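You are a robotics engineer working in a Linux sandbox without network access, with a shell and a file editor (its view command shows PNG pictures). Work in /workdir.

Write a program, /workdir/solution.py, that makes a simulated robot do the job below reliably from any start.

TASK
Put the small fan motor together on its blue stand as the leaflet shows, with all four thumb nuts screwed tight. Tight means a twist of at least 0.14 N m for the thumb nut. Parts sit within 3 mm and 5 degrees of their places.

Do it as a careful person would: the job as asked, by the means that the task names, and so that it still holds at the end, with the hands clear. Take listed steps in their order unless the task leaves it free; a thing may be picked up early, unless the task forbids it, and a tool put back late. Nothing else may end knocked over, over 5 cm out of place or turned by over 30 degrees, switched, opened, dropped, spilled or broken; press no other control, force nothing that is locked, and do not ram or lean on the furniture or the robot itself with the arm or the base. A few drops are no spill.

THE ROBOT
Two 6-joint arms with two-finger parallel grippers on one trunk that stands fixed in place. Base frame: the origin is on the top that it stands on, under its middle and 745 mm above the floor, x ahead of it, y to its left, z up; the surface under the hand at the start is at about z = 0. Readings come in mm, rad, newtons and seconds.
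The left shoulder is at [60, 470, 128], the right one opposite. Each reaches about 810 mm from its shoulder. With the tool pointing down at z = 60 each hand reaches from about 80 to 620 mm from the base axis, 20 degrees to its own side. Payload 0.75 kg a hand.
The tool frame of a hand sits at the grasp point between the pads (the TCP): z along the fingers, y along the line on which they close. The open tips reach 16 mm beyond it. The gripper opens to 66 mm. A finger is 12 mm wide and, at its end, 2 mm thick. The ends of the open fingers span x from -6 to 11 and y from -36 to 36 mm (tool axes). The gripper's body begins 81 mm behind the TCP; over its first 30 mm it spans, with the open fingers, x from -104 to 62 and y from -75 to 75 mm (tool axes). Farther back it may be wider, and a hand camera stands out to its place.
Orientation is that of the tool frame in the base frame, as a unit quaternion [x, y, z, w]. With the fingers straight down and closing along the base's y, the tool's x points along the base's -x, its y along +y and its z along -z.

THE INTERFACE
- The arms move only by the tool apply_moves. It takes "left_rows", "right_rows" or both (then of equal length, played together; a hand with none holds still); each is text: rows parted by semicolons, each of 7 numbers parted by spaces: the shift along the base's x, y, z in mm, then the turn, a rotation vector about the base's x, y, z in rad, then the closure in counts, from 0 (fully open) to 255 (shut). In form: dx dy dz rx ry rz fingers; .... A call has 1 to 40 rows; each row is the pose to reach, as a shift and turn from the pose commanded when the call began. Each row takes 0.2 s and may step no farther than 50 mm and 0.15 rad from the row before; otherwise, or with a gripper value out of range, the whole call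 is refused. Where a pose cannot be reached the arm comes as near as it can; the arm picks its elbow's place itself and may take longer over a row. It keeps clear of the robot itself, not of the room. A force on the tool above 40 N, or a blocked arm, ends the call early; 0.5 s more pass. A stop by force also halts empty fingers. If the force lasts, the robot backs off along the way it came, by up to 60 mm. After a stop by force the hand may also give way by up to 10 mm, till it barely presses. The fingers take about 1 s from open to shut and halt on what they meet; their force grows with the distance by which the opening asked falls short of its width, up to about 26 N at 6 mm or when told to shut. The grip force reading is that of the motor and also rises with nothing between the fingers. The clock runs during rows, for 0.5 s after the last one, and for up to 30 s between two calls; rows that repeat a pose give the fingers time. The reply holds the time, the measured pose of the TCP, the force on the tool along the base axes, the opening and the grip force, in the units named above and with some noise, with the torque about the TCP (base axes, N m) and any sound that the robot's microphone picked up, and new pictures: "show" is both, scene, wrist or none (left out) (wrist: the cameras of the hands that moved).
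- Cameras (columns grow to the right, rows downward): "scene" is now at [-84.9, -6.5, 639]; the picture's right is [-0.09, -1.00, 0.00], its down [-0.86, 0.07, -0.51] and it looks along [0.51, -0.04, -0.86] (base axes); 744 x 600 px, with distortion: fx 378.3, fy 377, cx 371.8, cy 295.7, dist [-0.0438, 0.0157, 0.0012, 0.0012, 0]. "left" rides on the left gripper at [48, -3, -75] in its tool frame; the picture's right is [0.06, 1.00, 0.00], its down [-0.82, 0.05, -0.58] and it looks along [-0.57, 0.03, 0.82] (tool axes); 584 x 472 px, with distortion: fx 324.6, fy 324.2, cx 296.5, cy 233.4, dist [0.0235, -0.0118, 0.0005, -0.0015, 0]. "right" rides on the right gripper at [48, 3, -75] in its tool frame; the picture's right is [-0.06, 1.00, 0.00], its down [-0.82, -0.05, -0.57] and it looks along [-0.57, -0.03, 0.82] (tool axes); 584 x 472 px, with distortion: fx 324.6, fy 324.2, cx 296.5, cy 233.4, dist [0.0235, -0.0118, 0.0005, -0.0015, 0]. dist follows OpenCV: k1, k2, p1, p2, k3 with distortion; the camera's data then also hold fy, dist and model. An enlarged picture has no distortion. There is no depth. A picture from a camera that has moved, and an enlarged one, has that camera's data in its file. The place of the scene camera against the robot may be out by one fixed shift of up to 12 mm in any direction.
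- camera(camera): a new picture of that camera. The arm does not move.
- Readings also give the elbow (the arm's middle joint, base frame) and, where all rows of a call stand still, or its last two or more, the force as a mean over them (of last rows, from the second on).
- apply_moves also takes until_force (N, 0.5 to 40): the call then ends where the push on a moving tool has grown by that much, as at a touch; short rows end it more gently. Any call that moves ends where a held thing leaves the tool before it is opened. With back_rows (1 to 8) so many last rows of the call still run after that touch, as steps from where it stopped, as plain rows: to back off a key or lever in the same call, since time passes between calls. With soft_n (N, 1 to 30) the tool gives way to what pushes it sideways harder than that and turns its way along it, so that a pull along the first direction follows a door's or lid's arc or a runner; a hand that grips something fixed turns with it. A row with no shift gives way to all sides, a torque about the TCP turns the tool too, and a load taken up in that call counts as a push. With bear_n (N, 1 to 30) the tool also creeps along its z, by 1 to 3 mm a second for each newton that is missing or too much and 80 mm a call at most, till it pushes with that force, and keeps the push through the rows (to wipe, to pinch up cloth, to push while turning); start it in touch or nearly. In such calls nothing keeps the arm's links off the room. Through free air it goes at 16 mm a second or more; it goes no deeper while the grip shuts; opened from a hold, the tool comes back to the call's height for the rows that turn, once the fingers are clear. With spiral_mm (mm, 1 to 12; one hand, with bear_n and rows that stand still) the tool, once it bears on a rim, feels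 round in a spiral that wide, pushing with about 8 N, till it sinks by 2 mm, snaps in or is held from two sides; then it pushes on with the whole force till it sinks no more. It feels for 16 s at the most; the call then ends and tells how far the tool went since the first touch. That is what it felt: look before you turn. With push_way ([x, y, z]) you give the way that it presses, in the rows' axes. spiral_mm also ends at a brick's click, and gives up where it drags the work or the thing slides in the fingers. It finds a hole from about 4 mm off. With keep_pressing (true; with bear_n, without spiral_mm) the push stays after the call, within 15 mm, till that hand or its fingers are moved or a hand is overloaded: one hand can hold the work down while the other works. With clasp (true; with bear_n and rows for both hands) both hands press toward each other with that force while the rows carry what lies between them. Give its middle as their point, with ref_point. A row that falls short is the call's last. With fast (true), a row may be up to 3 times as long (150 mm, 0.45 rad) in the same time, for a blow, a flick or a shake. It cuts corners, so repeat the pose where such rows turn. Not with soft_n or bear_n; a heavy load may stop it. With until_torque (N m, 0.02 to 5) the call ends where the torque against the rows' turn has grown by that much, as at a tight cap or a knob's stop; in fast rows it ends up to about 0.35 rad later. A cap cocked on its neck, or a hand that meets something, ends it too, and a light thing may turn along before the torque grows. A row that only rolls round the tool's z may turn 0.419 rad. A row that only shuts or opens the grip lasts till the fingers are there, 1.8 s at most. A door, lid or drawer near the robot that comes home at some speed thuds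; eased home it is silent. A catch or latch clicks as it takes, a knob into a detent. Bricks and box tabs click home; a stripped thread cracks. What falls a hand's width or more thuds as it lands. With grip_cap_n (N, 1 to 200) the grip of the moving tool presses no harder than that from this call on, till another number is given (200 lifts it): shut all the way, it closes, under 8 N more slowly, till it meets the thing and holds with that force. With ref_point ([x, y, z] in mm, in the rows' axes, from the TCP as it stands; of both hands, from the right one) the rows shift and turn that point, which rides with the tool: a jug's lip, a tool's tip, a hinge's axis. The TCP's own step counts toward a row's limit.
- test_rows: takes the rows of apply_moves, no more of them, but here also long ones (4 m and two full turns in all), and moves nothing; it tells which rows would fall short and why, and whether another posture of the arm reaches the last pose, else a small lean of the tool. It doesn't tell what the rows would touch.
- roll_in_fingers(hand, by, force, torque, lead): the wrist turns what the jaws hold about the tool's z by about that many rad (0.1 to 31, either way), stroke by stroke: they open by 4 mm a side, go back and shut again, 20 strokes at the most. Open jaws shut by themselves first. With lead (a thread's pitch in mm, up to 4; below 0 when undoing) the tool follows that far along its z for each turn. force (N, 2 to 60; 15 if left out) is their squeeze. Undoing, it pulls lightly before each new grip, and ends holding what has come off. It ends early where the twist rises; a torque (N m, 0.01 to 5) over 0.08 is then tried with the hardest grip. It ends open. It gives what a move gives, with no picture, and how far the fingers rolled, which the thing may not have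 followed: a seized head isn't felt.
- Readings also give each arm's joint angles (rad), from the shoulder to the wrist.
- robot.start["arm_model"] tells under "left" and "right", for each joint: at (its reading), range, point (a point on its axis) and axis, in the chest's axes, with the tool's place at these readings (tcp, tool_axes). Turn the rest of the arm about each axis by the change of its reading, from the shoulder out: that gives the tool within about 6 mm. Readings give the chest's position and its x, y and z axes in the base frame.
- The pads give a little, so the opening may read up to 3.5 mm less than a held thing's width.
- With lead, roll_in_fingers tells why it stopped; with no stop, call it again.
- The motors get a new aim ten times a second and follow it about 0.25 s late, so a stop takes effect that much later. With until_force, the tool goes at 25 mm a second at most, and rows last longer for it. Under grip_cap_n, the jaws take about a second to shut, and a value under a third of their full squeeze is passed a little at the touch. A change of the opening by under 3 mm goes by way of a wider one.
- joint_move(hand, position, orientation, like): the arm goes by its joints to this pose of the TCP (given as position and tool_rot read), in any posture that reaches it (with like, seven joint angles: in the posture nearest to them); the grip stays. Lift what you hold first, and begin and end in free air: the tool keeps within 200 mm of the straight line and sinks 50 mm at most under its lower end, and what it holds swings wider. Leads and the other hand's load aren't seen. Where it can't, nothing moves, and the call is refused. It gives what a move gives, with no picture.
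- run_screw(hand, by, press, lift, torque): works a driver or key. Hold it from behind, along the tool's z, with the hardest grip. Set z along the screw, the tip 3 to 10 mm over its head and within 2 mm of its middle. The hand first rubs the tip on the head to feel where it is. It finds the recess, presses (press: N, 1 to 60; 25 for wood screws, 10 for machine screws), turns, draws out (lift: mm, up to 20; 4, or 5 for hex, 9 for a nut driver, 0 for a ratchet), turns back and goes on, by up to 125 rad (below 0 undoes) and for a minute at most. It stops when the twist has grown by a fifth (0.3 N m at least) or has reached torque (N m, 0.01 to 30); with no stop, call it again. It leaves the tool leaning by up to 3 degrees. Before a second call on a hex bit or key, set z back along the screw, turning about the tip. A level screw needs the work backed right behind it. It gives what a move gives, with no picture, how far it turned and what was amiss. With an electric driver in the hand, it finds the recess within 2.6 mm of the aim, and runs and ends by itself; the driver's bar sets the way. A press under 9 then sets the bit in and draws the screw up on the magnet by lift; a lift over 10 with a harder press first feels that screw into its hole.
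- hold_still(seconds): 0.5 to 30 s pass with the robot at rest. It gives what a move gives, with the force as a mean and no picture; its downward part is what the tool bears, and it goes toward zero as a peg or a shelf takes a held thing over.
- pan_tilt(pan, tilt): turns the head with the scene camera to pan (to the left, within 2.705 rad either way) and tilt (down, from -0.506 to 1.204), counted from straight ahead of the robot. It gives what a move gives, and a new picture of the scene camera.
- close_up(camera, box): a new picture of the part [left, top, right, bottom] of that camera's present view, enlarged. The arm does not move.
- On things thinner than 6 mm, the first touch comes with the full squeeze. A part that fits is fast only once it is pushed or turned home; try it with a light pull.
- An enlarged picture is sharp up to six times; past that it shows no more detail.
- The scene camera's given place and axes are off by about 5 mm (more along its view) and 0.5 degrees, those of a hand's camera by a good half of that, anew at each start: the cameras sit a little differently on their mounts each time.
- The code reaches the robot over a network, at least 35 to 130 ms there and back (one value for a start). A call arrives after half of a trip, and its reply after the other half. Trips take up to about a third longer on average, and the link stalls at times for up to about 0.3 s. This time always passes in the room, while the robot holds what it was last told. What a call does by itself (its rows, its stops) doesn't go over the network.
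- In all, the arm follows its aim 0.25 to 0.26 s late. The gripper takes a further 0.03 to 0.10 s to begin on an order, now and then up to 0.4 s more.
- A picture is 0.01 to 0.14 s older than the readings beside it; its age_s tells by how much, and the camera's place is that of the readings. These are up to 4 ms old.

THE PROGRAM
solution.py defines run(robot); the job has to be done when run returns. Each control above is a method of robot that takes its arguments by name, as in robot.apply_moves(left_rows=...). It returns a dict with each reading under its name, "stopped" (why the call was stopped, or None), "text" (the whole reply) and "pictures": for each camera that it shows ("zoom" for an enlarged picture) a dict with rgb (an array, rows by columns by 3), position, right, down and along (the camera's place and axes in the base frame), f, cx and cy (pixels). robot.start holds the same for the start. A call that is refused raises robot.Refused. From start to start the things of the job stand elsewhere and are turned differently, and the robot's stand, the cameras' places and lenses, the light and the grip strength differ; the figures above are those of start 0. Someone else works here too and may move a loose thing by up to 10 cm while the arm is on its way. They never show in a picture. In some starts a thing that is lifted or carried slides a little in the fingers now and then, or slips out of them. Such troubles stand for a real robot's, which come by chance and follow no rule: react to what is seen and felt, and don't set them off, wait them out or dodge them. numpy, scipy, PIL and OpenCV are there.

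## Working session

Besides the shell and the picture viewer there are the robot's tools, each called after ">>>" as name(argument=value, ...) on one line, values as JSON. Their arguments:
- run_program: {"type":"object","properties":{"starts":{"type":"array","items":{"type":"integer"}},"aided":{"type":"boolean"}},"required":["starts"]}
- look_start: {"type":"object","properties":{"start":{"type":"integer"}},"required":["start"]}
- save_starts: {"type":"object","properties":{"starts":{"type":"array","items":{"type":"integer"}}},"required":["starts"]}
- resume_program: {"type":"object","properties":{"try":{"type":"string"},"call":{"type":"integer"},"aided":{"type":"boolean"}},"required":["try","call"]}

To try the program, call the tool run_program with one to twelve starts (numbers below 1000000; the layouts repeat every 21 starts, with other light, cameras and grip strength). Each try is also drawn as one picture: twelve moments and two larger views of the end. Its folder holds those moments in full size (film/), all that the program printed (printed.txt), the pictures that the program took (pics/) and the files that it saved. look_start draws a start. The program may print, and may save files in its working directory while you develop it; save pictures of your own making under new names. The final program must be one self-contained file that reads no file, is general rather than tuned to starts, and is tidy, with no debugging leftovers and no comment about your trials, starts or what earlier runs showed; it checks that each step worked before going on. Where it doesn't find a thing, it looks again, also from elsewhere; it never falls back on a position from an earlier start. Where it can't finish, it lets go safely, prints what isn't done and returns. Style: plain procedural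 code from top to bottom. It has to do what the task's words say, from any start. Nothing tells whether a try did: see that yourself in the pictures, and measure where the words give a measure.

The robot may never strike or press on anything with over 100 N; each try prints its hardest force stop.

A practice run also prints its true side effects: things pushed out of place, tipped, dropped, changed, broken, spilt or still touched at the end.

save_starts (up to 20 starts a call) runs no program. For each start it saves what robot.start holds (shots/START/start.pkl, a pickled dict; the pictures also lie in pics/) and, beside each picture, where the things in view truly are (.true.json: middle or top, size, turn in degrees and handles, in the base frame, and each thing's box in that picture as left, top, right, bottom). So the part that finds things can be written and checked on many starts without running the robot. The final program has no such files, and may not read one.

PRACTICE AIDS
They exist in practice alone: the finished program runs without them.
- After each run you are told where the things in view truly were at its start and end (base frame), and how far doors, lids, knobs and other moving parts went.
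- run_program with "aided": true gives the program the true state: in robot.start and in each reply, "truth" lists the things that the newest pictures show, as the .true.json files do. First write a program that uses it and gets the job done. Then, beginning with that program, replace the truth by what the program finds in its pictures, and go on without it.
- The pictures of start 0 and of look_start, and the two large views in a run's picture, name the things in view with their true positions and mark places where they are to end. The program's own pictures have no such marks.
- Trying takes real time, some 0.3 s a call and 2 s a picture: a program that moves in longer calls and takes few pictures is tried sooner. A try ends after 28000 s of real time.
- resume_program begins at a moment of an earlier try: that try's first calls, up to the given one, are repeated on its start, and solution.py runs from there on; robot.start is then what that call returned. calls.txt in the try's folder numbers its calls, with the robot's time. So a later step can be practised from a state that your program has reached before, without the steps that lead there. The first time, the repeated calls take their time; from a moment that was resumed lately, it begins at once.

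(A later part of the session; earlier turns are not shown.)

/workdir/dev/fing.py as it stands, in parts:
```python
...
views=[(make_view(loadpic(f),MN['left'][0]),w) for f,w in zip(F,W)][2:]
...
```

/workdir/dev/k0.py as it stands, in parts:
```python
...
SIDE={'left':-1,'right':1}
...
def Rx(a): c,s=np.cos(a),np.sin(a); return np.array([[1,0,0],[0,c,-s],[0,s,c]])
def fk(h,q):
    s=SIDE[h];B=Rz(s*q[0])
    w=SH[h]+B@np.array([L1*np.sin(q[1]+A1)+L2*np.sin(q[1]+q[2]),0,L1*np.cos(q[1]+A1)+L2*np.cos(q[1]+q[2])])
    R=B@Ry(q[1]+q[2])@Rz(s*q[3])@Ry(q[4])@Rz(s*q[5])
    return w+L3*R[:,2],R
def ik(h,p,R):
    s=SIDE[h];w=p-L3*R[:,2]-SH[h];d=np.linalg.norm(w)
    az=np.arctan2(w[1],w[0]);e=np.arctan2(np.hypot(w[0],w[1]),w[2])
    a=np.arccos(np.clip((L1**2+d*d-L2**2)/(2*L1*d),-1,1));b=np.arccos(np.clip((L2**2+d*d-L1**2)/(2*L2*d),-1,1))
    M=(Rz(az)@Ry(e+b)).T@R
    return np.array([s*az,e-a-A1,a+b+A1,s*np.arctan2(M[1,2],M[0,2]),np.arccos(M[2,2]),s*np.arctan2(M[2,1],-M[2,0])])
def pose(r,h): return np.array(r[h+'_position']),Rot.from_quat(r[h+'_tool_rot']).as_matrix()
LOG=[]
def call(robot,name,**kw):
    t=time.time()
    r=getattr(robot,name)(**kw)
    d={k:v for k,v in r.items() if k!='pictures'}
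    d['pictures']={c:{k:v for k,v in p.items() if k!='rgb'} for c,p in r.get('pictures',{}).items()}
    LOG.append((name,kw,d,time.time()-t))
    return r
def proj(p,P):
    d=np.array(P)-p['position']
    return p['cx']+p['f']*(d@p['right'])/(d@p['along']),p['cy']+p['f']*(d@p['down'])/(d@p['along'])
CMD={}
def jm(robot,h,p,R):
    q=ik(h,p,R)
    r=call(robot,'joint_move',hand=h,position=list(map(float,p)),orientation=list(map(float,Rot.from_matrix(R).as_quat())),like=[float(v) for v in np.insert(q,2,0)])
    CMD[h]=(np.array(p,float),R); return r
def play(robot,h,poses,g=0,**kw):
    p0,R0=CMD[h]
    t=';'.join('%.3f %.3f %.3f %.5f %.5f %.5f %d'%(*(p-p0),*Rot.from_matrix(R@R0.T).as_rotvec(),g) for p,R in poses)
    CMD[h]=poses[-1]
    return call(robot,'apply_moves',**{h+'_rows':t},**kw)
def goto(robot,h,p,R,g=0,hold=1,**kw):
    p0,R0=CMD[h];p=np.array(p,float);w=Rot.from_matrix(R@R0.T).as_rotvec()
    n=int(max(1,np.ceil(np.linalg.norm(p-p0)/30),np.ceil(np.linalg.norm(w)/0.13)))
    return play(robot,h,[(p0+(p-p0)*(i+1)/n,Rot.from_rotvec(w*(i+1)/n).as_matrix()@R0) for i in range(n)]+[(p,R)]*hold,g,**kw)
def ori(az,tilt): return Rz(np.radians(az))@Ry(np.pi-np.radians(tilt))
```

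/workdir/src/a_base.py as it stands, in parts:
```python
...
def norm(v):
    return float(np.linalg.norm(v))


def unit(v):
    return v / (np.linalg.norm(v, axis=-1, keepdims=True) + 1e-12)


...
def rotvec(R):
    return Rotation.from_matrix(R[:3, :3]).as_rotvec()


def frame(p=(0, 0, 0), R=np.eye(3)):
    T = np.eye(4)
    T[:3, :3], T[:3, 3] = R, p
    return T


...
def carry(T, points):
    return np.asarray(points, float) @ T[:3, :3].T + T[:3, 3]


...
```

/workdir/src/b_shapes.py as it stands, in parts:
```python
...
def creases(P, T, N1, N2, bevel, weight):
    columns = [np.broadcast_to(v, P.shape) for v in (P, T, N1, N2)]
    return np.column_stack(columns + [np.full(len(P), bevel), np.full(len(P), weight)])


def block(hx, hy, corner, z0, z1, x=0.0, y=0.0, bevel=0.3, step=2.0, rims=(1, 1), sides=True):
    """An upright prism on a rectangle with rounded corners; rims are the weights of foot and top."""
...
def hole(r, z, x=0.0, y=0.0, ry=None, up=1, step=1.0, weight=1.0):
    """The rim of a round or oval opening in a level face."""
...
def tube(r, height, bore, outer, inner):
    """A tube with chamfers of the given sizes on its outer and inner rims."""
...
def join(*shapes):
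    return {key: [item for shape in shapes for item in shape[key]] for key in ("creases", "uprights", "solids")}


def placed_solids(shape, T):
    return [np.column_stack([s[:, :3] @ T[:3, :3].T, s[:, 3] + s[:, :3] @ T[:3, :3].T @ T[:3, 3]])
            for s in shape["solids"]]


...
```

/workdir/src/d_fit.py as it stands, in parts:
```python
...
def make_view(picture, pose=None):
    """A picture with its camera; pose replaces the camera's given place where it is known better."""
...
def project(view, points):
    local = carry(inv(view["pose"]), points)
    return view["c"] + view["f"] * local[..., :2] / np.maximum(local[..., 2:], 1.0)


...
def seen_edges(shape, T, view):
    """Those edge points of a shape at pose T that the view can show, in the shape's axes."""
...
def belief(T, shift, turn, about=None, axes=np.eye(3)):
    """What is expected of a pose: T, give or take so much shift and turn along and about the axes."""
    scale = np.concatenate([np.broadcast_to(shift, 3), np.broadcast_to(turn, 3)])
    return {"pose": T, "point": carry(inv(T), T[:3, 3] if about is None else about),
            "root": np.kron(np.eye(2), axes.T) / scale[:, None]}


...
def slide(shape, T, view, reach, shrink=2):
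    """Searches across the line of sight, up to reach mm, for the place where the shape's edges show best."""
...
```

```bash
cd /workdir
cat > src/c_parts.py <<'E'
# ---------------------------------------------------------------- the motor's parts and the fingers
# Each part has its origin in the middle of its foot, with z up.

BOARD_TOP = 9.0
STUDS = [(24.0, 24.0), (-24.0, 24.0), (-24.0, -24.0), (24.0, -24.0)]
STUD_TOP, SHAFT_TOP = 118.0, 152.0


def vents(at, length, z):
    return join(*[hole(3.05, z, x=s * at, ry=length) for s in (1, -1)],
                *[hole(length, z, y=s * at, ry=3.05) for s in (1, -1)])


def stud_holes(z):
    return join(*[hole(2.74, z, x, y, step=0.8) for x, y in STUDS])


def solid_only(shape):
    return {**shape, "creases": [], "uprights": []}


STAND = join(block(54.7, 69.7, 1, 0, 15.8, bevel=1, step=3, rims=(0.2, 0.7)),
             block(31.7, 47.8, 1, 15.8, 30.2, bevel=1, step=3, rims=(0.2, 0.7)),
             block(29, 29, 5.2, 30.2, 38, bevel=0.1, rims=(0.3, 1)), vents(21, 8.05, 38), hole(7.36, 38),
             *[rod(5, 38, 58, x, y, rims=(0, 1), step=1.5) for x, y in STUDS],
             *[rod(2.27, 58, STUD_TOP, x, y, bevel=1.2, rims=(0, 1), step=1.3) for x, y in STUDS],
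             *[block(7, 10, 0.5, 38, 40.6, 0, y) for y in (36, -36)])
SHAPES = {
    "bush": tube(7, 14.2, 4.18, 0.62, 1.0),
    "ring": tube(13, 9.5, 7.64, 1.0, 1.0),
    "spacer": tube(7, 9.5, 4.24, 0.6, 1.0),
    "stator": join(block(29, 29, 5.3, 7, 27, bevel=0.1, step=1.5), stud_holes(27), hole(15.4, 27, weight=0.4),
                   {**rod(24.8, 27, 34.8, bevel=3, rims=(0, 0.4), sides=False), "solids": []},
                   *[solid_only(rod(4.6, 0.5, 33.5, *(21 * way[:2]))) for way in AROUND]),
    "rotor": join(rod(4, 0, 14, bevel=1, step=1, rims=(1, 0)), rod(6.4, 14, 24.3, step=1, rims=(1, 0)),
                  rod(15, 24.3, 43.9, bevel=1, step=1), rod(4, 43.9, 118.2, bevel=1, step=1, rims=(0, 1))),
    "bell": join(block(29, 29, 5.2, 10, 18, bevel=0.1, step=1.5), stud_holes(18), vents(21, 8.05, 18),
                 hole(7.36, 18), *[rod(5, 0, 10, x, y, rims=(1, 0), step=1.2) for x, y in STUDS]),
    "cover": join(rod(43.75, 0.5, 13.9, bevel=0.6), rod(11.4, 13.9, 25.5, bevel=0.6, step=1, rims=(0, 1)),
                  hole(4.83, 25.5), stud_holes(13.9), vents(31, 8.7, 13.9)),
    "nut": join(rod(5.15, 0.3, 12.8, bevel=1.2, step=0.7, rims=(1, 0)), rod(9.8, 12.8, 22, bevel=0.6, step=0.8),
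                hole(3.33, 22, step=0.5)),
}
TIP = np.array([3.45, 0.0, 16.4])


def fingers(width):
    """The two fingers in the tool's axes, at an opening; their solids are a little too large."""
    edges, solids = [], []
    for side in (1, -1):
        mirror = np.array([1, side, 1])
        back, front = np.array([-1.5, width / 2 - 0.1, 16.3]), np.array([8.4, width / 2, 16.4])
        for start, run, count in ((back, front - back, 14), (back, 36 * np.array([-0.367, 0.102, -1]), 36),
                                  (front + 1.37 * EY, 30 * np.array([0.193, 0.454, -1]), 36)):
            P = (start + run * (np.arange(count)[:, None] + 0.5) / count) * mirror
            edges.append(creases(P, unit(run * mirror), -EZ, -EZ, 0.0, 1.0))
        faces = (((-1, 0, 0.367), back), ((1, 0, 0.193), front), ((0, -1, -0.102), front),
                 ((0, 1, 0.454), front + 1.37 * EY), ((0, 0, 1), front), ((0, 0, -1), -81 * EZ), ((0, 1, 0), front + 27 * EY))
        knuckle = (((1, 0, 0), 29 * EX), ((-1, 0, 0), 0 * EX), ((0, -1, 0), front + 5 * EY),
                   ((0, 1, 0), front + 27 * EY), ((0.66, 0, 0.75), (19, 0, -33)), ((0, 0, -1), -58 * EZ))
        solids += [np.array([[*(np.array(n) * mirror), np.dot(n, p) + 0.5] for n, p in planes])
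                   for planes in (faces, knuckle)]
    return {"creases": edges, "uprights": [], "solids": solids}


E
cat > dev/lib.py <<'E'
import sys,pickle,json,glob,os,time
for f in sorted(glob.glob('/workdir/src/[a-y]_*.py')): exec(compile(open(f).read(),f,'exec'))
np.set_printoptions(precision=2,suppress=True,linewidth=200)
def loadpic(f):
    p=json.load(open(f[:-4]+'.json')); p={k:(np.array(v) if isinstance(v,list) else v) for k,v in p.items()}; p['rgb']=cv2.imread(f)[:,:,::-1]; return p
def rpose(r,h): return frame(r[h+'_position'],Rotation.from_quat(r[h+'_tool_rot']).as_matrix())
def overlay(v,shape,T,k=2,im=None,col=(0,255,0)):
    if im is None: im=cv2.resize(v['rgb'][:,:,::-1],None,fx=k,fy=k,interpolation=cv2.INTER_CUBIC)
    P,t,w=seen_edges(shape,T,v)
    for (u,vv),ww in zip(project(v,carry(T,P)),w): cv2.circle(im,(int(round((u+.5)*k-.5)),int(round((vv+.5)*k-.5))),1 if k>1.5 else 0,col if ww>.6 else (255,255,0),-1)
    return im
E
cat > dev/t1.py <<'E'
exec(open('/workdir/dev/lib.py').read())
K={};exec(open('/workdir/dev/k0.py').read(),K)
V=pickle.load(open('/workdir/runs/006_start0/views.pkl','rb'))
for t,h,p,pp,R in V[::3]:
    M=inv(frame(pp,R))@make_view(p)['given']; print(h,pp,M[:3,3],rotvec(M)/DEG)
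L,D=pickle.load(open('/workdir/runs/005_start0/log.pkl','rb'))
F=sorted(glob.glob('/workdir/runs/005_start0/pics/*zoom.png'))[:22]
S0=frame([353,20,9]);M=frame([47.7,-3.0,-74.7],rot([-0.49019,-0.46108,1.45936]));Mt=frame([3.1,1.28,-1.65])@M
E=np.eye(4)
for i,f in enumerate(F):
    v=make_view(loadpic(f)); tool=v['given']@inv(M); v['screens']=placed_solids(fingers(66),v['given']@inv(Mt))
    T=inv(E)@S0
    if i==0: T,s=slide(STAND,T,v,20,4);T,s=fit(STAND,T,[v],belief(T,20,.2),(14,10,8))
    T,s=fit(STAND,T,[v],belief(T,20,.2))
    E=S0@inv(T); tt=E@v['given']@inv(Mt)
    qr=K['ik']('left',tool[:3,3],tool[:3,:3]);qt=K['ik']('left',tt[:3,3],tt[:3,:3])
    print('%.2f %4.0f'%(s,(D[2*i+1][1]-D[0][1])[0]*1000),tt[:3,3]-tool[:3,3],tool[:3,3]-L[D[2*i+1][-1]-1][2]['left_position'],np.round((qt-qr)*1000,1))
E
python3 dev/t1.py
```

```text
left [335.2  38.9 177.7] [ 48.39  -2.74 -74.71] [-28.17 -26.36  83.59]
left [353.1  90.4 163.2] [ 48.23  -3.06 -75.03] [-28.11 -26.27  83.61]
left [388.8 144.4  69.5] [ 48.64  -2.7  -74.99] [-28.2  -26.38  83.64]
left [237.5 209.9  96.1] [ 48.45  -2.68 -75.07] [-28.17 -26.34  83.66]
left [227.7 300.9  79.5] [ 48.43  -2.29 -75.45] [-28.03 -26.36  83.58]
left [407.6 371.5  64.6] [ 48.21  -2.35 -75.32] [-28.15 -26.38  83.68]
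left [ 76.5 119.5  78.8] [ 48.19  -2.73 -75.2 ] [-28.09 -26.29  83.64]
right [ 424.5 -305.1   88.8] [ 47.66   3.31 -75.68] [-27.04 -28.47  90.05]
right [ 253.4 -259.2   82.6] [ 47.23   3.14 -75.77] [-27.03 -28.45  90.12]
right [ 142.6 -301.8  110.8] [ 47.17   2.77 -75.3 ] [-27.03 -28.56  90.21]
0.80    3 [ 2.11 -0.94  0.48] [-0.32  0.91  0.06] [ 11.1   7.5 -10.7 -37.3   6.2 -20.5]
0.81    9 [ 2.08 -0.8   0.66] [-0.29  0.74 -0.06] [ 11.2   7.2 -11.1 -37.6   7.3 -20.7]
0.81   15 [ 2.27 -1.1   0.32] [-0.41  1.17  0.27] [ 11.1   8.4 -11.8 -37.4   6.6 -20.9]
0.82   21 [ 2.15 -0.69  0.45] [-0.16  0.94 -0.05] [ 10.9   7.  -10.3 -37.3   6.5 -20.7]
0.82   27 [ 2.13 -0.69  0.41] [-0.16  0.82  0.17] [ 10.8   7.2 -10.6 -37.1   6.9 -20.8]
0.81   33 [ 2.09 -0.69  0.4 ] [-0.29  0.71 -0.05] [ 11.    6.8 -10.2 -37.3   6.3 -21. ]
0.82   27 [ 2.07 -1.04  0.51] [-0.17  0.95  0.13] [ 11.3   7.9 -12.1 -37.    7.3 -20.9]
0.83   21 [ 1.92 -0.77  0.25] [-0.05  0.87  0.43] [ 11.3   6.7  -9.3 -37.4   5.4 -20.5]
0.81   15 [ 2.18 -0.88  0.57] [-0.51  0.98  0.04] [ 11.1   7.6 -11.6 -37.6   7.2 -20.6]
0.82    9 [ 2.11 -0.92  0.29] [-0.39  0.98  0.14] [ 11.2   7.7 -10.8 -37.4   6.4 -20.7]
0.81    3 [ 2.01 -0.83  0.47] [-0.2   1.05 -0.06] [ 11.3   7.3 -10.8 -37.4   7.  -20.9]
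0.82   -3 [ 2.15 -0.92  0.46] [-0.05  1.06  0.21] [ 11.    7.5 -10.8 -37.3   6.4 -21.1]
0.81   -9 [ 2.07 -1.09  0.39] [-0.26  0.97  0.34] [ 11.3   7.7 -10.5 -37.2   5.7 -20.9]
0.80  -15 [ 2.2  -0.92  0.52] [-0.22  0.75  0.3 ] [ 10.9   7.5 -10.6 -37.1   6.1 -21.2]
0.80  -21 [ 1.98 -0.92  0.67] [-0.05  0.78  0.07] [ 11.2   7.  -10.2 -36.9   6.3 -20.1]
0.79  -27 [ 2.03 -1.04  0.52] [-0.08  0.89  0.36] [ 11.2   7.4 -10.  -37.    5.5 -20.2]
0.79  -21 [ 2.03 -0.99  0.55] [-0.14  0.83  0.36] [ 11.1   7.2  -9.9 -36.8   5.6 -20.4]
0.80  -15 [ 2.16 -1.04  0.71] [-0.12  1.05 -0.09] [ 11.    7.5 -11.1 -36.9   6.4 -21. ]
0.81   -9 [ 2.   -0.84  0.64] [-0.15  0.76 -0.06] [ 11.1   7.  -10.4 -37.    6.7 -20.8]
0.81   -3 [ 2.28 -0.85  0.49] [-0.53  0.92  0.02] [ 10.8   7.2  -9.8 -37.5   5.2 -20.6]
0.81    3 [ 2.21 -0.74  0.54] [-0.58  0.71  0.14] [ 10.8   7.3 -10.6 -37.2   6.7 -21.3]
0.81    9 [ 1.95 -0.86  0.45] [-0.22  0.78  0.4 ] [ 11.5   7.3 -10.5 -37.4   6.7 -20.6]
```

```bash
cd /workdir && cat dev/k0.py > solution.py; cat >> solution.py <<'E'
def run(robot):
    D=[];rng=np.random.default_rng(0)
    r=jm(robot,'right',np.array([250.,-430,300]),ori(0,0))
    r=jm(robot,'left',np.array([353.,40,190]),ori(-45,25))
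    h='left'
    q0=ik(h,*CMD[h])
    db=np.array([0,26,14,0,0,0])*1e-3
    def amp(a): return a*1e-3*np.array([.6,.6,.8,1,1,1])
    meth={'A':[-amp(20)-db]*2+[0*db]*2,'B':[-amp(30)-db]*2+[0*db]*2,'C':[-amp(40)-db]*2+[-amp(20)]+[0*db]*2,
      'D':[(amp(a)+db/2*min(1,a/10))*(-1)**(i+1) for i,a in enumerate((24,18,13,9,6,3))]+[0*db]*2,
      'E':[-amp(25)-db*1.3]+[0*db]*2,'F':[-amp(20)-db]*4+[0*db]*2}
    for m,seq in meth.items():
        E=[]
        for i in range(14):
            qc=q0+rng.uniform(-1,1,6)*0.004
            r=play(robot,h,[fk(h,qc+d) for d in seq])
            E.append(np.r_[(qc-ik(h,*pose(r,h)))*1000,pose(r,h)[0]-CMD[h][0]])
        E=np.array(E)[1:]
        print(m,np.round(E.mean(0),1),np.round(E.std(0),1))
E
```

```text
(no output)
```

>>> run_program(starts=[0,1,2], aided=true)

```text
start 0: the program crashed; ended at 43 s after 31 calls; force stops 0; side effects: none; picture: runs/007_start0/film.png
truly, at the start (base frame, mm): bronze bush middle [421.0, 113.0, 16.0], turned 125.0 degrees; felt oil ring middle [482.0, 20.0, 14.0], turned -1.0 degrees; bronze bush middle [459.0, 61.0, 16.0], turned 116.0 degrees; felt oil ring middle [261.0, 268.0, 14.0], turned -3.0 degrees; copper wound stator middle [278.0, 175.0, 26.0], turned 3.0 degrees; rotor middle [178.0, -207.0, 59.0], turned 99.0 degrees; shaft spacer middle [452.0, 359.0, 5.0], turned 79.0 degrees; end bell middle [101.0, 72.0, 9.0], turned 11.0 degrees; round vented cover middle [479.0, -285.0, 19.0], turned -72.0 degrees; thumb nut middle [275.0, 90.0, 20.0], turned 87.0 degrees; thumb nut middle [489.0, -110.0, 20.0], turned 100.0 degrees; thumb nut middle [292.0, -235.0, 20.0], turned -117.0 degrees; thumb nut middle [446.0, -29.0, 20.0], turned 162.0 degrees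; motor stand middle [353.0, 20.0, 68.0], turned -90.0 degrees; motor parts board middle [363.0, 20.0, 13.0], turned -90.0 degrees; motor leaflet middle [621.0, 17.0, 133.0], turned -93.0 degrees
truly, at the end (base frame, mm): bronze bush middle [421.0, 113.0, 16.0], turned 125.0 degrees; felt oil ring middle [482.0, 20.0, 14.0], turned -1.0 degrees; bronze bush middle [459.0, 61.0, 16.0], turned 116.0 degrees; felt oil ring middle [261.0, 268.0, 14.0], turned -3.0 degrees; copper wound stator middle [278.0, 175.0, 26.0], turned 3.0 degrees; rotor middle [178.0, -207.0, 59.0], turned 99.0 degrees; shaft spacer middle [452.0, 359.0, 5.0], turned 79.0 degrees; end bell middle [101.0, 72.0, 9.0], turned 11.0 degrees; round vented cover middle [479.0, -285.0, 19.0], turned -72.0 degrees; thumb nut middle [275.0, 90.0, 20.0], turned 87.0 degrees; thumb nut middle [489.0, -110.0, 20.0], turned 100.0 degrees; thumb nut middle [292.0, -235.0, 20.0], turned -117.0 degrees; thumb nut middle [446.0, -29.0, 20.0], turned 162.0 degrees; motor stand middle [353.0, 20.0, 68.0], turned -90.0 degrees; motor parts board middle [363.0, 20.0, 13.0], turned -90.0 degrees; motor leaflet middle [621.0, 17.0, 133.0], turned -93.0 degrees
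A [ 1.  -5.6 -1.   1.   0.6  1.1  0.7  0.2 -3.2] [1.7 2.5 3.7 2.7 3.4 3.3 0.5 0.6 0.8]
B [ 1.7 -4.3 -2.1  0.1  1.4  4.   0.7  0.4 -2.9] [1.7 1.7 4.6 2.6 5.4 2.6 0.6 0.5 0.9]
Traceback (most recent call last):
  File "solution.py", line 62, in run
    r=play(robot,h,[fk(h,qc+d) for d in seq])
  File "solution.py", line 41, in play
    return call(robot,'apply_moves',**{h+'_rows':t},**kw)
  File "solution.py", line 24, in call
    r=getattr(robot,name)(**kw)
Refused: row 1 steps farther than a row can; nothing moved

start 1: the program crashed; ended at 43 s after 31 calls; force stops 0; side effects: none; picture: runs/007_start1/film.png
truly, at the start (base frame, mm): bronze bush middle [514.0, 309.0, 7.0], turned 89.0 degrees; felt oil ring middle [349.0, 176.0, 14.0], turned -47.0 degrees; bronze bush middle [261.0, -80.0, 16.0], turned 45.0 degrees; felt oil ring middle [245.0, -16.0, 14.0], turned -10.0 degrees; copper wound stator middle [393.0, 401.0, 22.0], turned -170.0 degrees; rotor middle [193.0, 93.0, 59.0], turned -33.0 degrees; shaft spacer middle [257.0, 369.0, 14.0], turned 178.0 degrees; end bell middle [482.0, 401.0, 14.0], turned -101.0 degrees; round vented cover middle [243.0, -218.0, 22.0], turned 85.0 degrees; thumb nut middle [321.0, -200.0, 20.0], turned 5.0 degrees; thumb nut middle [423.0, -210.0, 20.0], turned -32.0 degrees; thumb nut middle [179.0, 164.0, 11.0], turned -145.0 degrees; thumb nut middle [379.0, -153.0, 20.0], turned -111.0 degrees; motor stand middle [353.0, 70.0, 68.0], turned -90.0 degrees; motor parts board middle [363.0, 70.0, 13.0], turned -90.0 degrees; motor leaflet middle [630.0, 193.0, 133.0], turned -90.0 degrees
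truly, at the end (base frame, mm): bronze bush middle [514.0, 309.0, 7.0], turned 89.0 degrees; felt oil ring middle [349.0, 176.0, 14.0], turned -47.0 degrees; bronze bush middle [261.0, -80.0, 16.0], turned 45.0 degrees; felt oil ring middle [245.0, -16.0, 14.0], turned -10.0 degrees; copper wound stator middle [393.0, 401.0, 22.0], turned -170.0 degrees; rotor middle [193.0, 93.0, 59.0], turned -33.0 degrees; shaft spacer middle [257.0, 369.0, 14.0], turned 178.0 degrees; end bell middle [482.0, 401.0, 14.0], turned -101.0 degrees; round vented cover middle [243.0, -218.0, 22.0], turned 85.0 degrees; thumb nut middle [321.0, -200.0, 20.0], turned 5.0 degrees; thumb nut middle [423.0, -210.0, 20.0], turned -32.0 degrees; thumb nut middle [179.0, 164.0, 11.0], turned -145.0 degrees; thumb nut middle [379.0, -153.0, 20.0], turned -111.0 degrees; motor stand middle [353.0, 70.0, 68.0], turned -90.0 degrees; motor parts board middle [363.0, 70.0, 13.0], turned -90.0 degrees; motor leaflet middle [630.0, 193.0, 133.0], turned -90.0 degrees
A [ 0.8 -2.1 -7.6  1.4  3.5  0.4  0.1  1.  -3.7] [2.8 3.3 5.7 3.7 4.8 4.6 0.9 1.1 1.1]
B [ 4.  -4.6 -2.3 -0.9  0.9  6.4  1.6  1.1 -3.2] [2.1 3.5 8.1 3.3 6.4 4.1 1.  0.9 1.7]
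Traceback (most recent call last):
  File "solution.py", line 62, in run
    r=play(robot,h,[fk(h,qc+d) for d in seq])
  File "solution.py", line 41, in play
    return call(robot,'apply_moves',**{h+'_rows':t},**kw)
  File "solution.py", line 24, in call
    r=getattr(robot,name)(**kw)
Refused: row 1 steps farther than a row can; nothing moved

start 2: the program crashed; ended at 43 s after 31 calls; force stops 0; side effects: none; picture: runs/007_start2/film.png
truly, at the start (base frame, mm): bronze bush middle [471.0, -70.0, 16.0], turned -131.0 degrees; felt oil ring middle [401.0, 188.0, 14.0], turned 92.0 degrees; bronze bush middle [442.0, -150.0, 16.0], turned 85.0 degrees; felt oil ring middle [333.0, -84.0, 14.0], turned 41.0 degrees; copper wound stator middle [154.0, 331.0, 17.0], turned -179.0 degrees; rotor middle [188.0, -15.0, 59.0], turned -79.0 degrees; shaft spacer middle [481.0, 29.0, 14.0], turned -13.0 degrees; end bell middle [209.0, 203.0, 14.0], turned -5.0 degrees; round vented cover middle [433.0, -287.0, 20.0], turned -80.0 degrees; thumb nut middle [446.0, 24.0, 20.0], turned 136.0 degrees; thumb nut middle [269.0, -17.0, 20.0], turned 54.0 degrees; thumb nut middle [410.0, -120.0, 20.0], turned 1.0 degrees; thumb nut middle [139.0, 37.0, 11.0], turned -141.0 degrees; motor stand middle [353.0, 20.0, 68.0], turned -90.0 degrees; motor parts board middle [363.0, 20.0, 13.0], turned -90.0 degrees; motor leaflet middle [627.0, 38.0, 133.0], turned -91.0 degrees
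truly, at the end (base frame, mm): bronze bush middle [471.0, -70.0, 16.0], turned -131.0 degrees; felt oil ring middle [401.0, 188.0, 14.0], turned 92.0 degrees; bronze bush middle [442.0, -150.0, 16.0], turned 85.0 degrees; felt oil ring middle [333.0, -84.0, 14.0], turned 41.0 degrees; copper wound stator middle [154.0, 331.0, 17.0], turned -179.0 degrees; rotor middle [188.0, -15.0, 59.0], turned -79.0 degrees; shaft spacer middle [481.0, 29.0, 14.0], turned -13.0 degrees; end bell middle [209.0, 203.0, 14.0], turned -5.0 degrees; round vented cover middle [433.0, -287.0, 20.0], turned -80.0 degrees; thumb nut middle [446.0, 24.0, 20.0], turned 136.0 degrees; thumb nut middle [269.0, -17.0, 20.0], turned 54.0 degrees; thumb nut middle [410.0, -120.0, 20.0], turned 1.0 degrees; thumb nut middle [139.0, 37.0, 11.0], turned -141.0 degrees; motor stand middle [353.0, 20.0, 68.0], turned -90.0 degrees; motor parts board middle [363.0, 20.0, 13.0], turned -90.0 degrees; motor leaflet middle [627.0, 38.0, 133.0], turned -91.0 degrees
A [ 1.5 -6.1  0.3  0.9  0.7  4.3  1.1  0.1 -3. ] [2.6 3.3 3.4 2.8 2.6 3.2 1.  1.  1.1]
B [-0.7 -3.4 -5.9  2.9  5.9 -0.6  0.1  0.  -3.5] [1.2 4.6 5.8 2.6 3.9 2.5 1.  0.7 0.8]
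Traceback (most recent call last):
  File "solution.py", line 62, in run
    r=play(robot,h,[fk(h,qc+d) for d in seq])
  File "solution.py", line 41, in play
    return call(robot,'apply_moves',**{h+'_rows':t},**kw)
  File "solution.py", line 24, in call
    r=getattr(robot,name)(**kw)
Refused: row 1 steps farther than a row can; nothing moved
```

```bash
cd /workdir; ls -l --time-style=full-iso solution.py runs/00[789]*/printed.txt
```

```text
-rw-r--r-- 1 agent agent  930 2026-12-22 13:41:24.422257406 +0000 runs/007_start0/printed.txt
-rw-r--r-- 1 agent agent  930 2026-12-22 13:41:24.800993745 +0000 runs/007_start1/printed.txt
-rw-r--r-- 1 agent agent  930 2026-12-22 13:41:24.100993777 +0000 runs/007_start2/printed.txt
-rw-r--r-- 1 agent agent 3446 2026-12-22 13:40:48.296995385 +0000 solution.py
```

```bash
cd /workdir && cat dev/k0.py > solution.py; cat >> solution.py <<'E'
def run(robot):
    D={};rng=np.random.default_rng(0)
    r=jm(robot,'right',np.array([250.,-430,300]),ori(0,0))
    r=jm(robot,'left',np.array([353.,40,190]),ori(-45,25))
    h='left'
    q0=ik(h,*CMD[h])
    db=np.array([0,20,10,0,0,0])*1e-3
    def amp(a): return a*1e-3*np.array([.6,.6,.8,1,1,1])
    w=np.array([1,0,0,1,1,1])
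    meth={'A0':[-amp(20)-db]*2+[0*db]*2,
      'D':[w*amp(a)*(-1)**(i+1) for i,a in enumerate((30,24,18,13,9,6,3))]+[0*db]*2,
      'D2':[w*amp(a)*(-1)**(i+1) for i,a in enumerate(np.linspace(26,2,16))]+[0*db]*1,
      'D3':[(amp(a)+db*a/26)*np.array([1,.7,-1,1,1,1])*(-1)**(i+1) for i,a in enumerate(np.linspace(30,2,16))]+[0*db]*1,
      'D4':[(amp(a)+db*a/26)*np.array([1,.7,-1,1,1,1])*(-1)**(i//2+1) for i,a in enumerate(np.linspace(24,2,20))]+[0*db]*1,
      'F':[-amp(20)-db]*4+[0*db]*2}
    for m,seq in meth.items():
        E=[]
        for i in range(13):
            qc=q0+rng.uniform(-1,1,6)*0.004*(m!='A0')
            r=play(robot,h,[fk(h,qc+d) for d in seq])
            E.append(np.r_[(qc-ik(h,*pose(r,h)))*1000,pose(r,h)[0]-CMD[h][0],(qc-q0)*1000])
        E=np.array(E)[1:];D[m]=E
        print(m,np.round(E.mean(0)[:9],1),np.round(E.std(0)[:9],1),round(LOG[-1][3],2))
    pickle.dump(D,open('d.pkl','wb'))
E
```

```text
(no output)
```

>>> run_program(starts=[1], aided=true)

```text
start 1: the program ran to its end; ended at 245 s after 80 calls; force stops 0; side effects: none; picture: runs/008_start1/film.png
truly, at the start (base frame, mm): bronze bush middle [514.0, 309.0, 7.0], turned 89.0 degrees; felt oil ring middle [349.0, 176.0, 14.0], turned -47.0 degrees; bronze bush middle [261.0, -80.0, 16.0], turned 45.0 degrees; felt oil ring middle [245.0, -16.0, 14.0], turned -10.0 degrees; copper wound stator middle [393.0, 401.0, 22.0], turned -170.0 degrees; rotor middle [193.0, 93.0, 59.0], turned -33.0 degrees; shaft spacer middle [257.0, 369.0, 14.0], turned 178.0 degrees; end bell middle [482.0, 401.0, 14.0], turned -101.0 degrees; round vented cover middle [243.0, -218.0, 22.0], turned 85.0 degrees; thumb nut middle [321.0, -200.0, 20.0], turned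 5.0 degrees; thumb nut middle [423.0, -210.0, 20.0], turned -32.0 degrees; thumb nut middle [179.0, 164.0, 11.0], turned -145.0 degrees; thumb nut middle [379.0, -153.0, 20.0], turned -111.0 degrees; motor stand middle [353.0, 70.0, 68.0], turned -90.0 degrees; motor parts board middle [363.0, 70.0, 13.0], turned -90.0 degrees; motor leaflet middle [630.0, 193.0, 133.0], turned -90.0 degrees
truly, at the end (base frame, mm): bronze bush middle [514.0, 309.0, 7.0], turned 89.0 degrees; felt oil ring middle [349.0, 176.0, 14.0], turned -47.0 degrees; bronze bush middle [261.0, -80.0, 16.0], turned 45.0 degrees; felt oil ring middle [245.0, -16.0, 14.0], turned -10.0 degrees; copper wound stator middle [393.0, 401.0, 22.0], turned -170.0 degrees; rotor middle [193.0, 93.0, 59.0], turned -33.0 degrees; shaft spacer middle [257.0, 369.0, 14.0], turned 178.0 degrees; end bell middle [482.0, 401.0, 14.0], turned -101.0 degrees; round vented cover middle [243.0, -218.0, 22.0], turned 85.0 degrees; thumb nut middle [321.0, -200.0, 20.0], turned 5.0 degrees; thumb nut middle [423.0, -210.0, 20.0], turned -32.0 degrees; thumb nut middle [179.0, 164.0, 11.0], turned -145.0 degrees; thumb nut middle [379.0, -153.0, 20.0], turned -111.0 degrees; motor stand middle [353.0, 70.0, 68.0], turned -90.0 degrees; motor parts board middle [363.0, 70.0, 13.0], turned -90.0 degrees; motor leaflet middle [630.0, 193.0, 133.0], turned -90.0 degrees
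A0 [ 0.3 -2.6 -7.7  2.8  2.5  0.1 -0.   1.2 -4. ] [1.8 2.2 3.2 2.2 3.8 2.7 0.7 0.7 1.4] 0.71
D [  0.9 -12.   -7.4  -1.   -3.4   0.5  -0.5   1.5  -9.3] [1.5 3.7 2.9 1.6 2.6 2.8 0.6 0.9 1.5] 0.95
D2 [  0.  -14.1  -8.6   0.3  -2.3  -0.9  -0.7   1.3 -10.8] [1.  2.3 3.2 2.5 3.4 2.8 0.4 0.4 1.4] 2.45
D3 [ -0.  -17.1  -8.2  -1.4  -3.1   0.   -0.9   1.1 -12.2] [1.  1.3 2.2 2.3 2.9 3.1 0.3 0.5 1.2] 1.56
D4 [ -0.2 -18.6  -9.1  -0.2  -2.4  -1.5  -0.8   1.1 -13.3] [1.1 2.  1.9 1.7 1.7 3.3 0.5 0.4 1.4] 2.44
F [ 1.5 -0.7 -7.2  2.5  1.3  1.9  0.3  1.7 -2.9] [2.2 2.1 3.9 4.6 2.9 4.9 0.7 0.6 0.8] 0.89
```

```bash
cd /workdir
cat dev/k0.py > solution.py; cat >> solution.py <<'E'
def run(robot):
    D=[];rng=np.random.default_rng(0)
    S=np.array([t for t in robot.start['truth'] if 'stand' in t['name']][0]['centre']);S[2]=55
    for h in SIDE: jm(robot,h,np.array([250.,-430*SIDE[h],300]),ori(0,0))
    db=np.array([0,20,10,0,0,0])*1e-3
    def amp(a): return a*1e-3*np.array([.6,.6,.8,1,1,1])
    seq=[(amp(a)+db*a/26)*np.array([1,.7,-1,1,1,1])*(-1)**(i+1) for i,a in enumerate(np.linspace(30,3,10))]+[0*db]
    for h in SIDE:
        c=robot.start['pictures'][h]; p0,R0=pose(robot.start,h);n=0
        while n<18:
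            eye=np.array([rng.uniform(130,440),-SIDE[h]*rng.uniform(0,380),rng.uniform(150,300)])
            d=S-eye;dist=np.linalg.norm(d)
            R=ori(np.degrees(np.arctan2(d[1],d[0]))+rng.uniform(-10,10),np.degrees(np.arccos(-d[2]/dist))-rng.uniform(15,30))@Rx(rng.uniform(-.2,.2))
            p=eye-R@np.array([48,0,-75]);q=ik(h,p,R)
            if q[2]<.5 or abs(q[5])>2.8 or not .5<q[4]<2.1 or p[2]<110 or dist<190 or (p[2]<170 and np.hypot(*(p-S)[:2])<110): continue
            n+=1
            goto(robot,h,[*CMD[h][0][:2],max(CMD[h][0][2],0)],CMD[h][1]) if 0 else None
            qa=ik(h,*CMD[h]);N=int(np.abs(q-qa).sum()/.11)+6
            path=[qa+(q-qa)*(i+1)/N-np.array([0,.25,0,0,0,0])*min(1,(i+1)/5,(N-1-i)/5) for i in range(N)]
            try:
                for k in range(0,N,40): r=play(robot,h,[fk(h,x) for x in path[k:k+40]],fast=True)
            except robot.Refused as e: print(e);raise
            r1=play(robot,h,[fk(h,q+x) for x in seq])
            if 'reach' in r['text'] or r['stopped'] or r1['stopped']: print('trouble',h,n,r['stopped'])
            pp,RR=pose(r1,h);Pl=p0+R0@(RR.T@(S-pp));u,v=proj(c,Pl);hh=c['f']*90/dist
            z=call(robot,'close_up',camera=h,box=[u-hh*1.23,v-hh,u+hh*1.23,v+hh])['pictures']['zoom']
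            D.append((h,q,np.sign(path[-1]-path[-2]),LOG[-3][2],LOG[-2][2],z))
        jm(robot,h,np.array([250.,-430*SIDE[h],300]),ori(0,0))
    pickle.dump((robot.start,S,D),open('d.pkl','wb'))
E
```

```text
(no output)
```

>>> run_program(starts=[9,18], aided=true)

```text
start 9: the program ran to its end; ended at 414 s after 125 calls; force stops 0; side effects: none; picture: runs/009_start9/film.png
truly, at the start (base frame, mm): bronze bush middle [189.0, -109.0, 7.0], turned 70.0 degrees; felt oil ring middle [183.0, 217.0, 5.0], turned 48.0 degrees; bronze bush middle [352.0, -87.0, 16.0], turned -126.0 degrees; felt oil ring middle [224.0, 104.0, 11.0], turned -77.0 degrees; copper wound stator middle [464.0, 144.0, 26.0], turned 107.0 degrees; rotor middle [471.0, -254.0, 59.0], turned -94.0 degrees; shaft spacer middle [454.0, 303.0, 14.0], turned 78.0 degrees; end bell middle [254.0, 345.0, 18.0], turned -50.0 degrees; round vented cover middle [440.0, -137.0, 22.0], turned 96.0 degrees; thumb nut middle [484.0, -63.0, 20.0], turned -4.0 degrees; thumb nut middle [235.0, -9.0, 20.0], turned 167.0 degrees; thumb nut middle [127.0, -25.0, 11.0], turned -71.0 degrees; thumb nut middle [335.0, -261.0, 11.0], turned -70.0 degrees; motor stand middle [353.0, 70.0, 68.0], turned -90.0 degrees; motor parts board middle [363.0, 70.0, 13.0], turned -90.0 degrees; motor leaflet middle [622.0, 44.0, 133.0], turned -90.0 degrees
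truly, at the end (base frame, mm): bronze bush middle [189.0, -109.0, 7.0], turned 70.0 degrees; felt oil ring middle [183.0, 217.0, 5.0], turned 48.0 degrees; bronze bush middle [352.0, -87.0, 16.0], turned -126.0 degrees; felt oil ring middle [224.0, 104.0, 11.0], turned -77.0 degrees; copper wound stator middle [464.0, 144.0, 26.0], turned 107.0 degrees; rotor middle [471.0, -254.0, 59.0], turned -94.0 degrees; shaft spacer middle [454.0, 303.0, 14.0], turned 78.0 degrees; end bell middle [254.0, 345.0, 18.0], turned -50.0 degrees; round vented cover middle [440.0, -137.0, 22.0], turned 96.0 degrees; thumb nut middle [484.0, -63.0, 20.0], turned -4.0 degrees; thumb nut middle [235.0, -9.0, 20.0], turned 167.0 degrees; thumb nut middle [127.0, -25.0, 11.0], turned -71.0 degrees; thumb nut middle [335.0, -261.0, 11.0], turned -70.0 degrees; yellow t-shirt middle [311.0, 608.0, 32.0], its own corners (two of the hem, then the upper outer ends) [[290.0, 665.0, 1.0], [337.0, 615.0, 1.0], [301.0, 502.0, 4.0], [275.0, 580.0, 1.0]], the middle of its top edge [278.0, 593.0, 59.0], 18% lying open

start 18: the program ran to its end; ended at 397 s after 122 calls; force stops 0; side effects: none; picture: runs/009_start18/film.png
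truly, at the start (base frame, mm): bronze bush middle [188.0, -233.0, 7.0], turned 47.0 degrees; felt oil ring middle [422.0, 337.0, 10.0], turned 107.0 degrees; bronze bush middle [389.0, 287.0, 16.0], turned 85.0 degrees; felt oil ring middle [591.0, 251.0, 5.0], turned -5.0 degrees; copper wound stator middle [201.0, 33.0, 18.0], turned -44.0 degrees; rotor middle [506.0, -271.0, 59.0], turned 54.0 degrees; shaft spacer middle [238.0, 292.0, 14.0], turned -117.0 degrees; end bell middle [267.0, 227.0, 18.0], turned -40.0 degrees; round vented cover middle [332.0, -162.0, 22.0], turned -130.0 degrees; thumb nut middle [400.0, -328.0, 11.0], turned 142.0 degrees; thumb nut middle [426.0, -76.0, 20.0], turned 95.0 degrees; thumb nut middle [394.0, 154.0, 20.0], turned 48.0 degrees; thumb nut middle [437.0, -148.0, 20.0], turned 178.0 degrees; motor stand middle [353.0, 20.0, 68.0], turned -90.0 degrees; motor parts board middle [363.0, 20.0, 13.0], turned -90.0 degrees; motor leaflet middle [622.0, 3.0, 133.0], turned -92.0 degrees
truly, at the end (base frame, mm): bronze bush middle [188.0, -233.0, 7.0], turned 47.0 degrees; felt oil ring middle [422.0, 337.0, 10.0], turned 107.0 degrees; bronze bush middle [389.0, 287.0, 16.0], turned 85.0 degrees; felt oil ring middle [591.0, 251.0, 5.0], turned -5.0 degrees; copper wound stator middle [201.0, 33.0, 18.0], turned -44.0 degrees; rotor middle [506.0, -271.0, 59.0], turned 54.0 degrees; shaft spacer middle [238.0, 292.0, 14.0], turned -117.0 degrees; end bell middle [267.0, 227.0, 18.0], turned -40.0 degrees; round vented cover middle [332.0, -162.0, 22.0], turned -130.0 degrees; thumb nut middle [400.0, -328.0, 11.0], turned 142.0 degrees; thumb nut middle [426.0, -76.0, 20.0], turned 95.0 degrees; thumb nut middle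 [394.0, 154.0, 20.0], turned 48.0 degrees; thumb nut middle [437.0, -148.0, 20.0], turned 178.0 degrees; yellow t-shirt middle [311.0, 558.0, 32.0], its own corners (two of the hem, then the upper outer ends) [[290.0, 615.0, 1.0], [337.0, 565.0, 1.0], [301.0, 452.0, 4.0], [275.0, 530.0, 1.0]], the middle of its top edge [278.0, 543.0, 59.0], 18% lying open; green shorts middle [600.0, 515.0, 31.0], its own corners (two of the hem, then the upper outer ends) [[638.0, 484.0, 1.0], [675.0, 581.0, 2.0], [484.0, 580.0, 2.0], [559.0, 461.0, 2.0]], the middle of its top edge [500.0, 428.0, 1.0], 22% lying open
```

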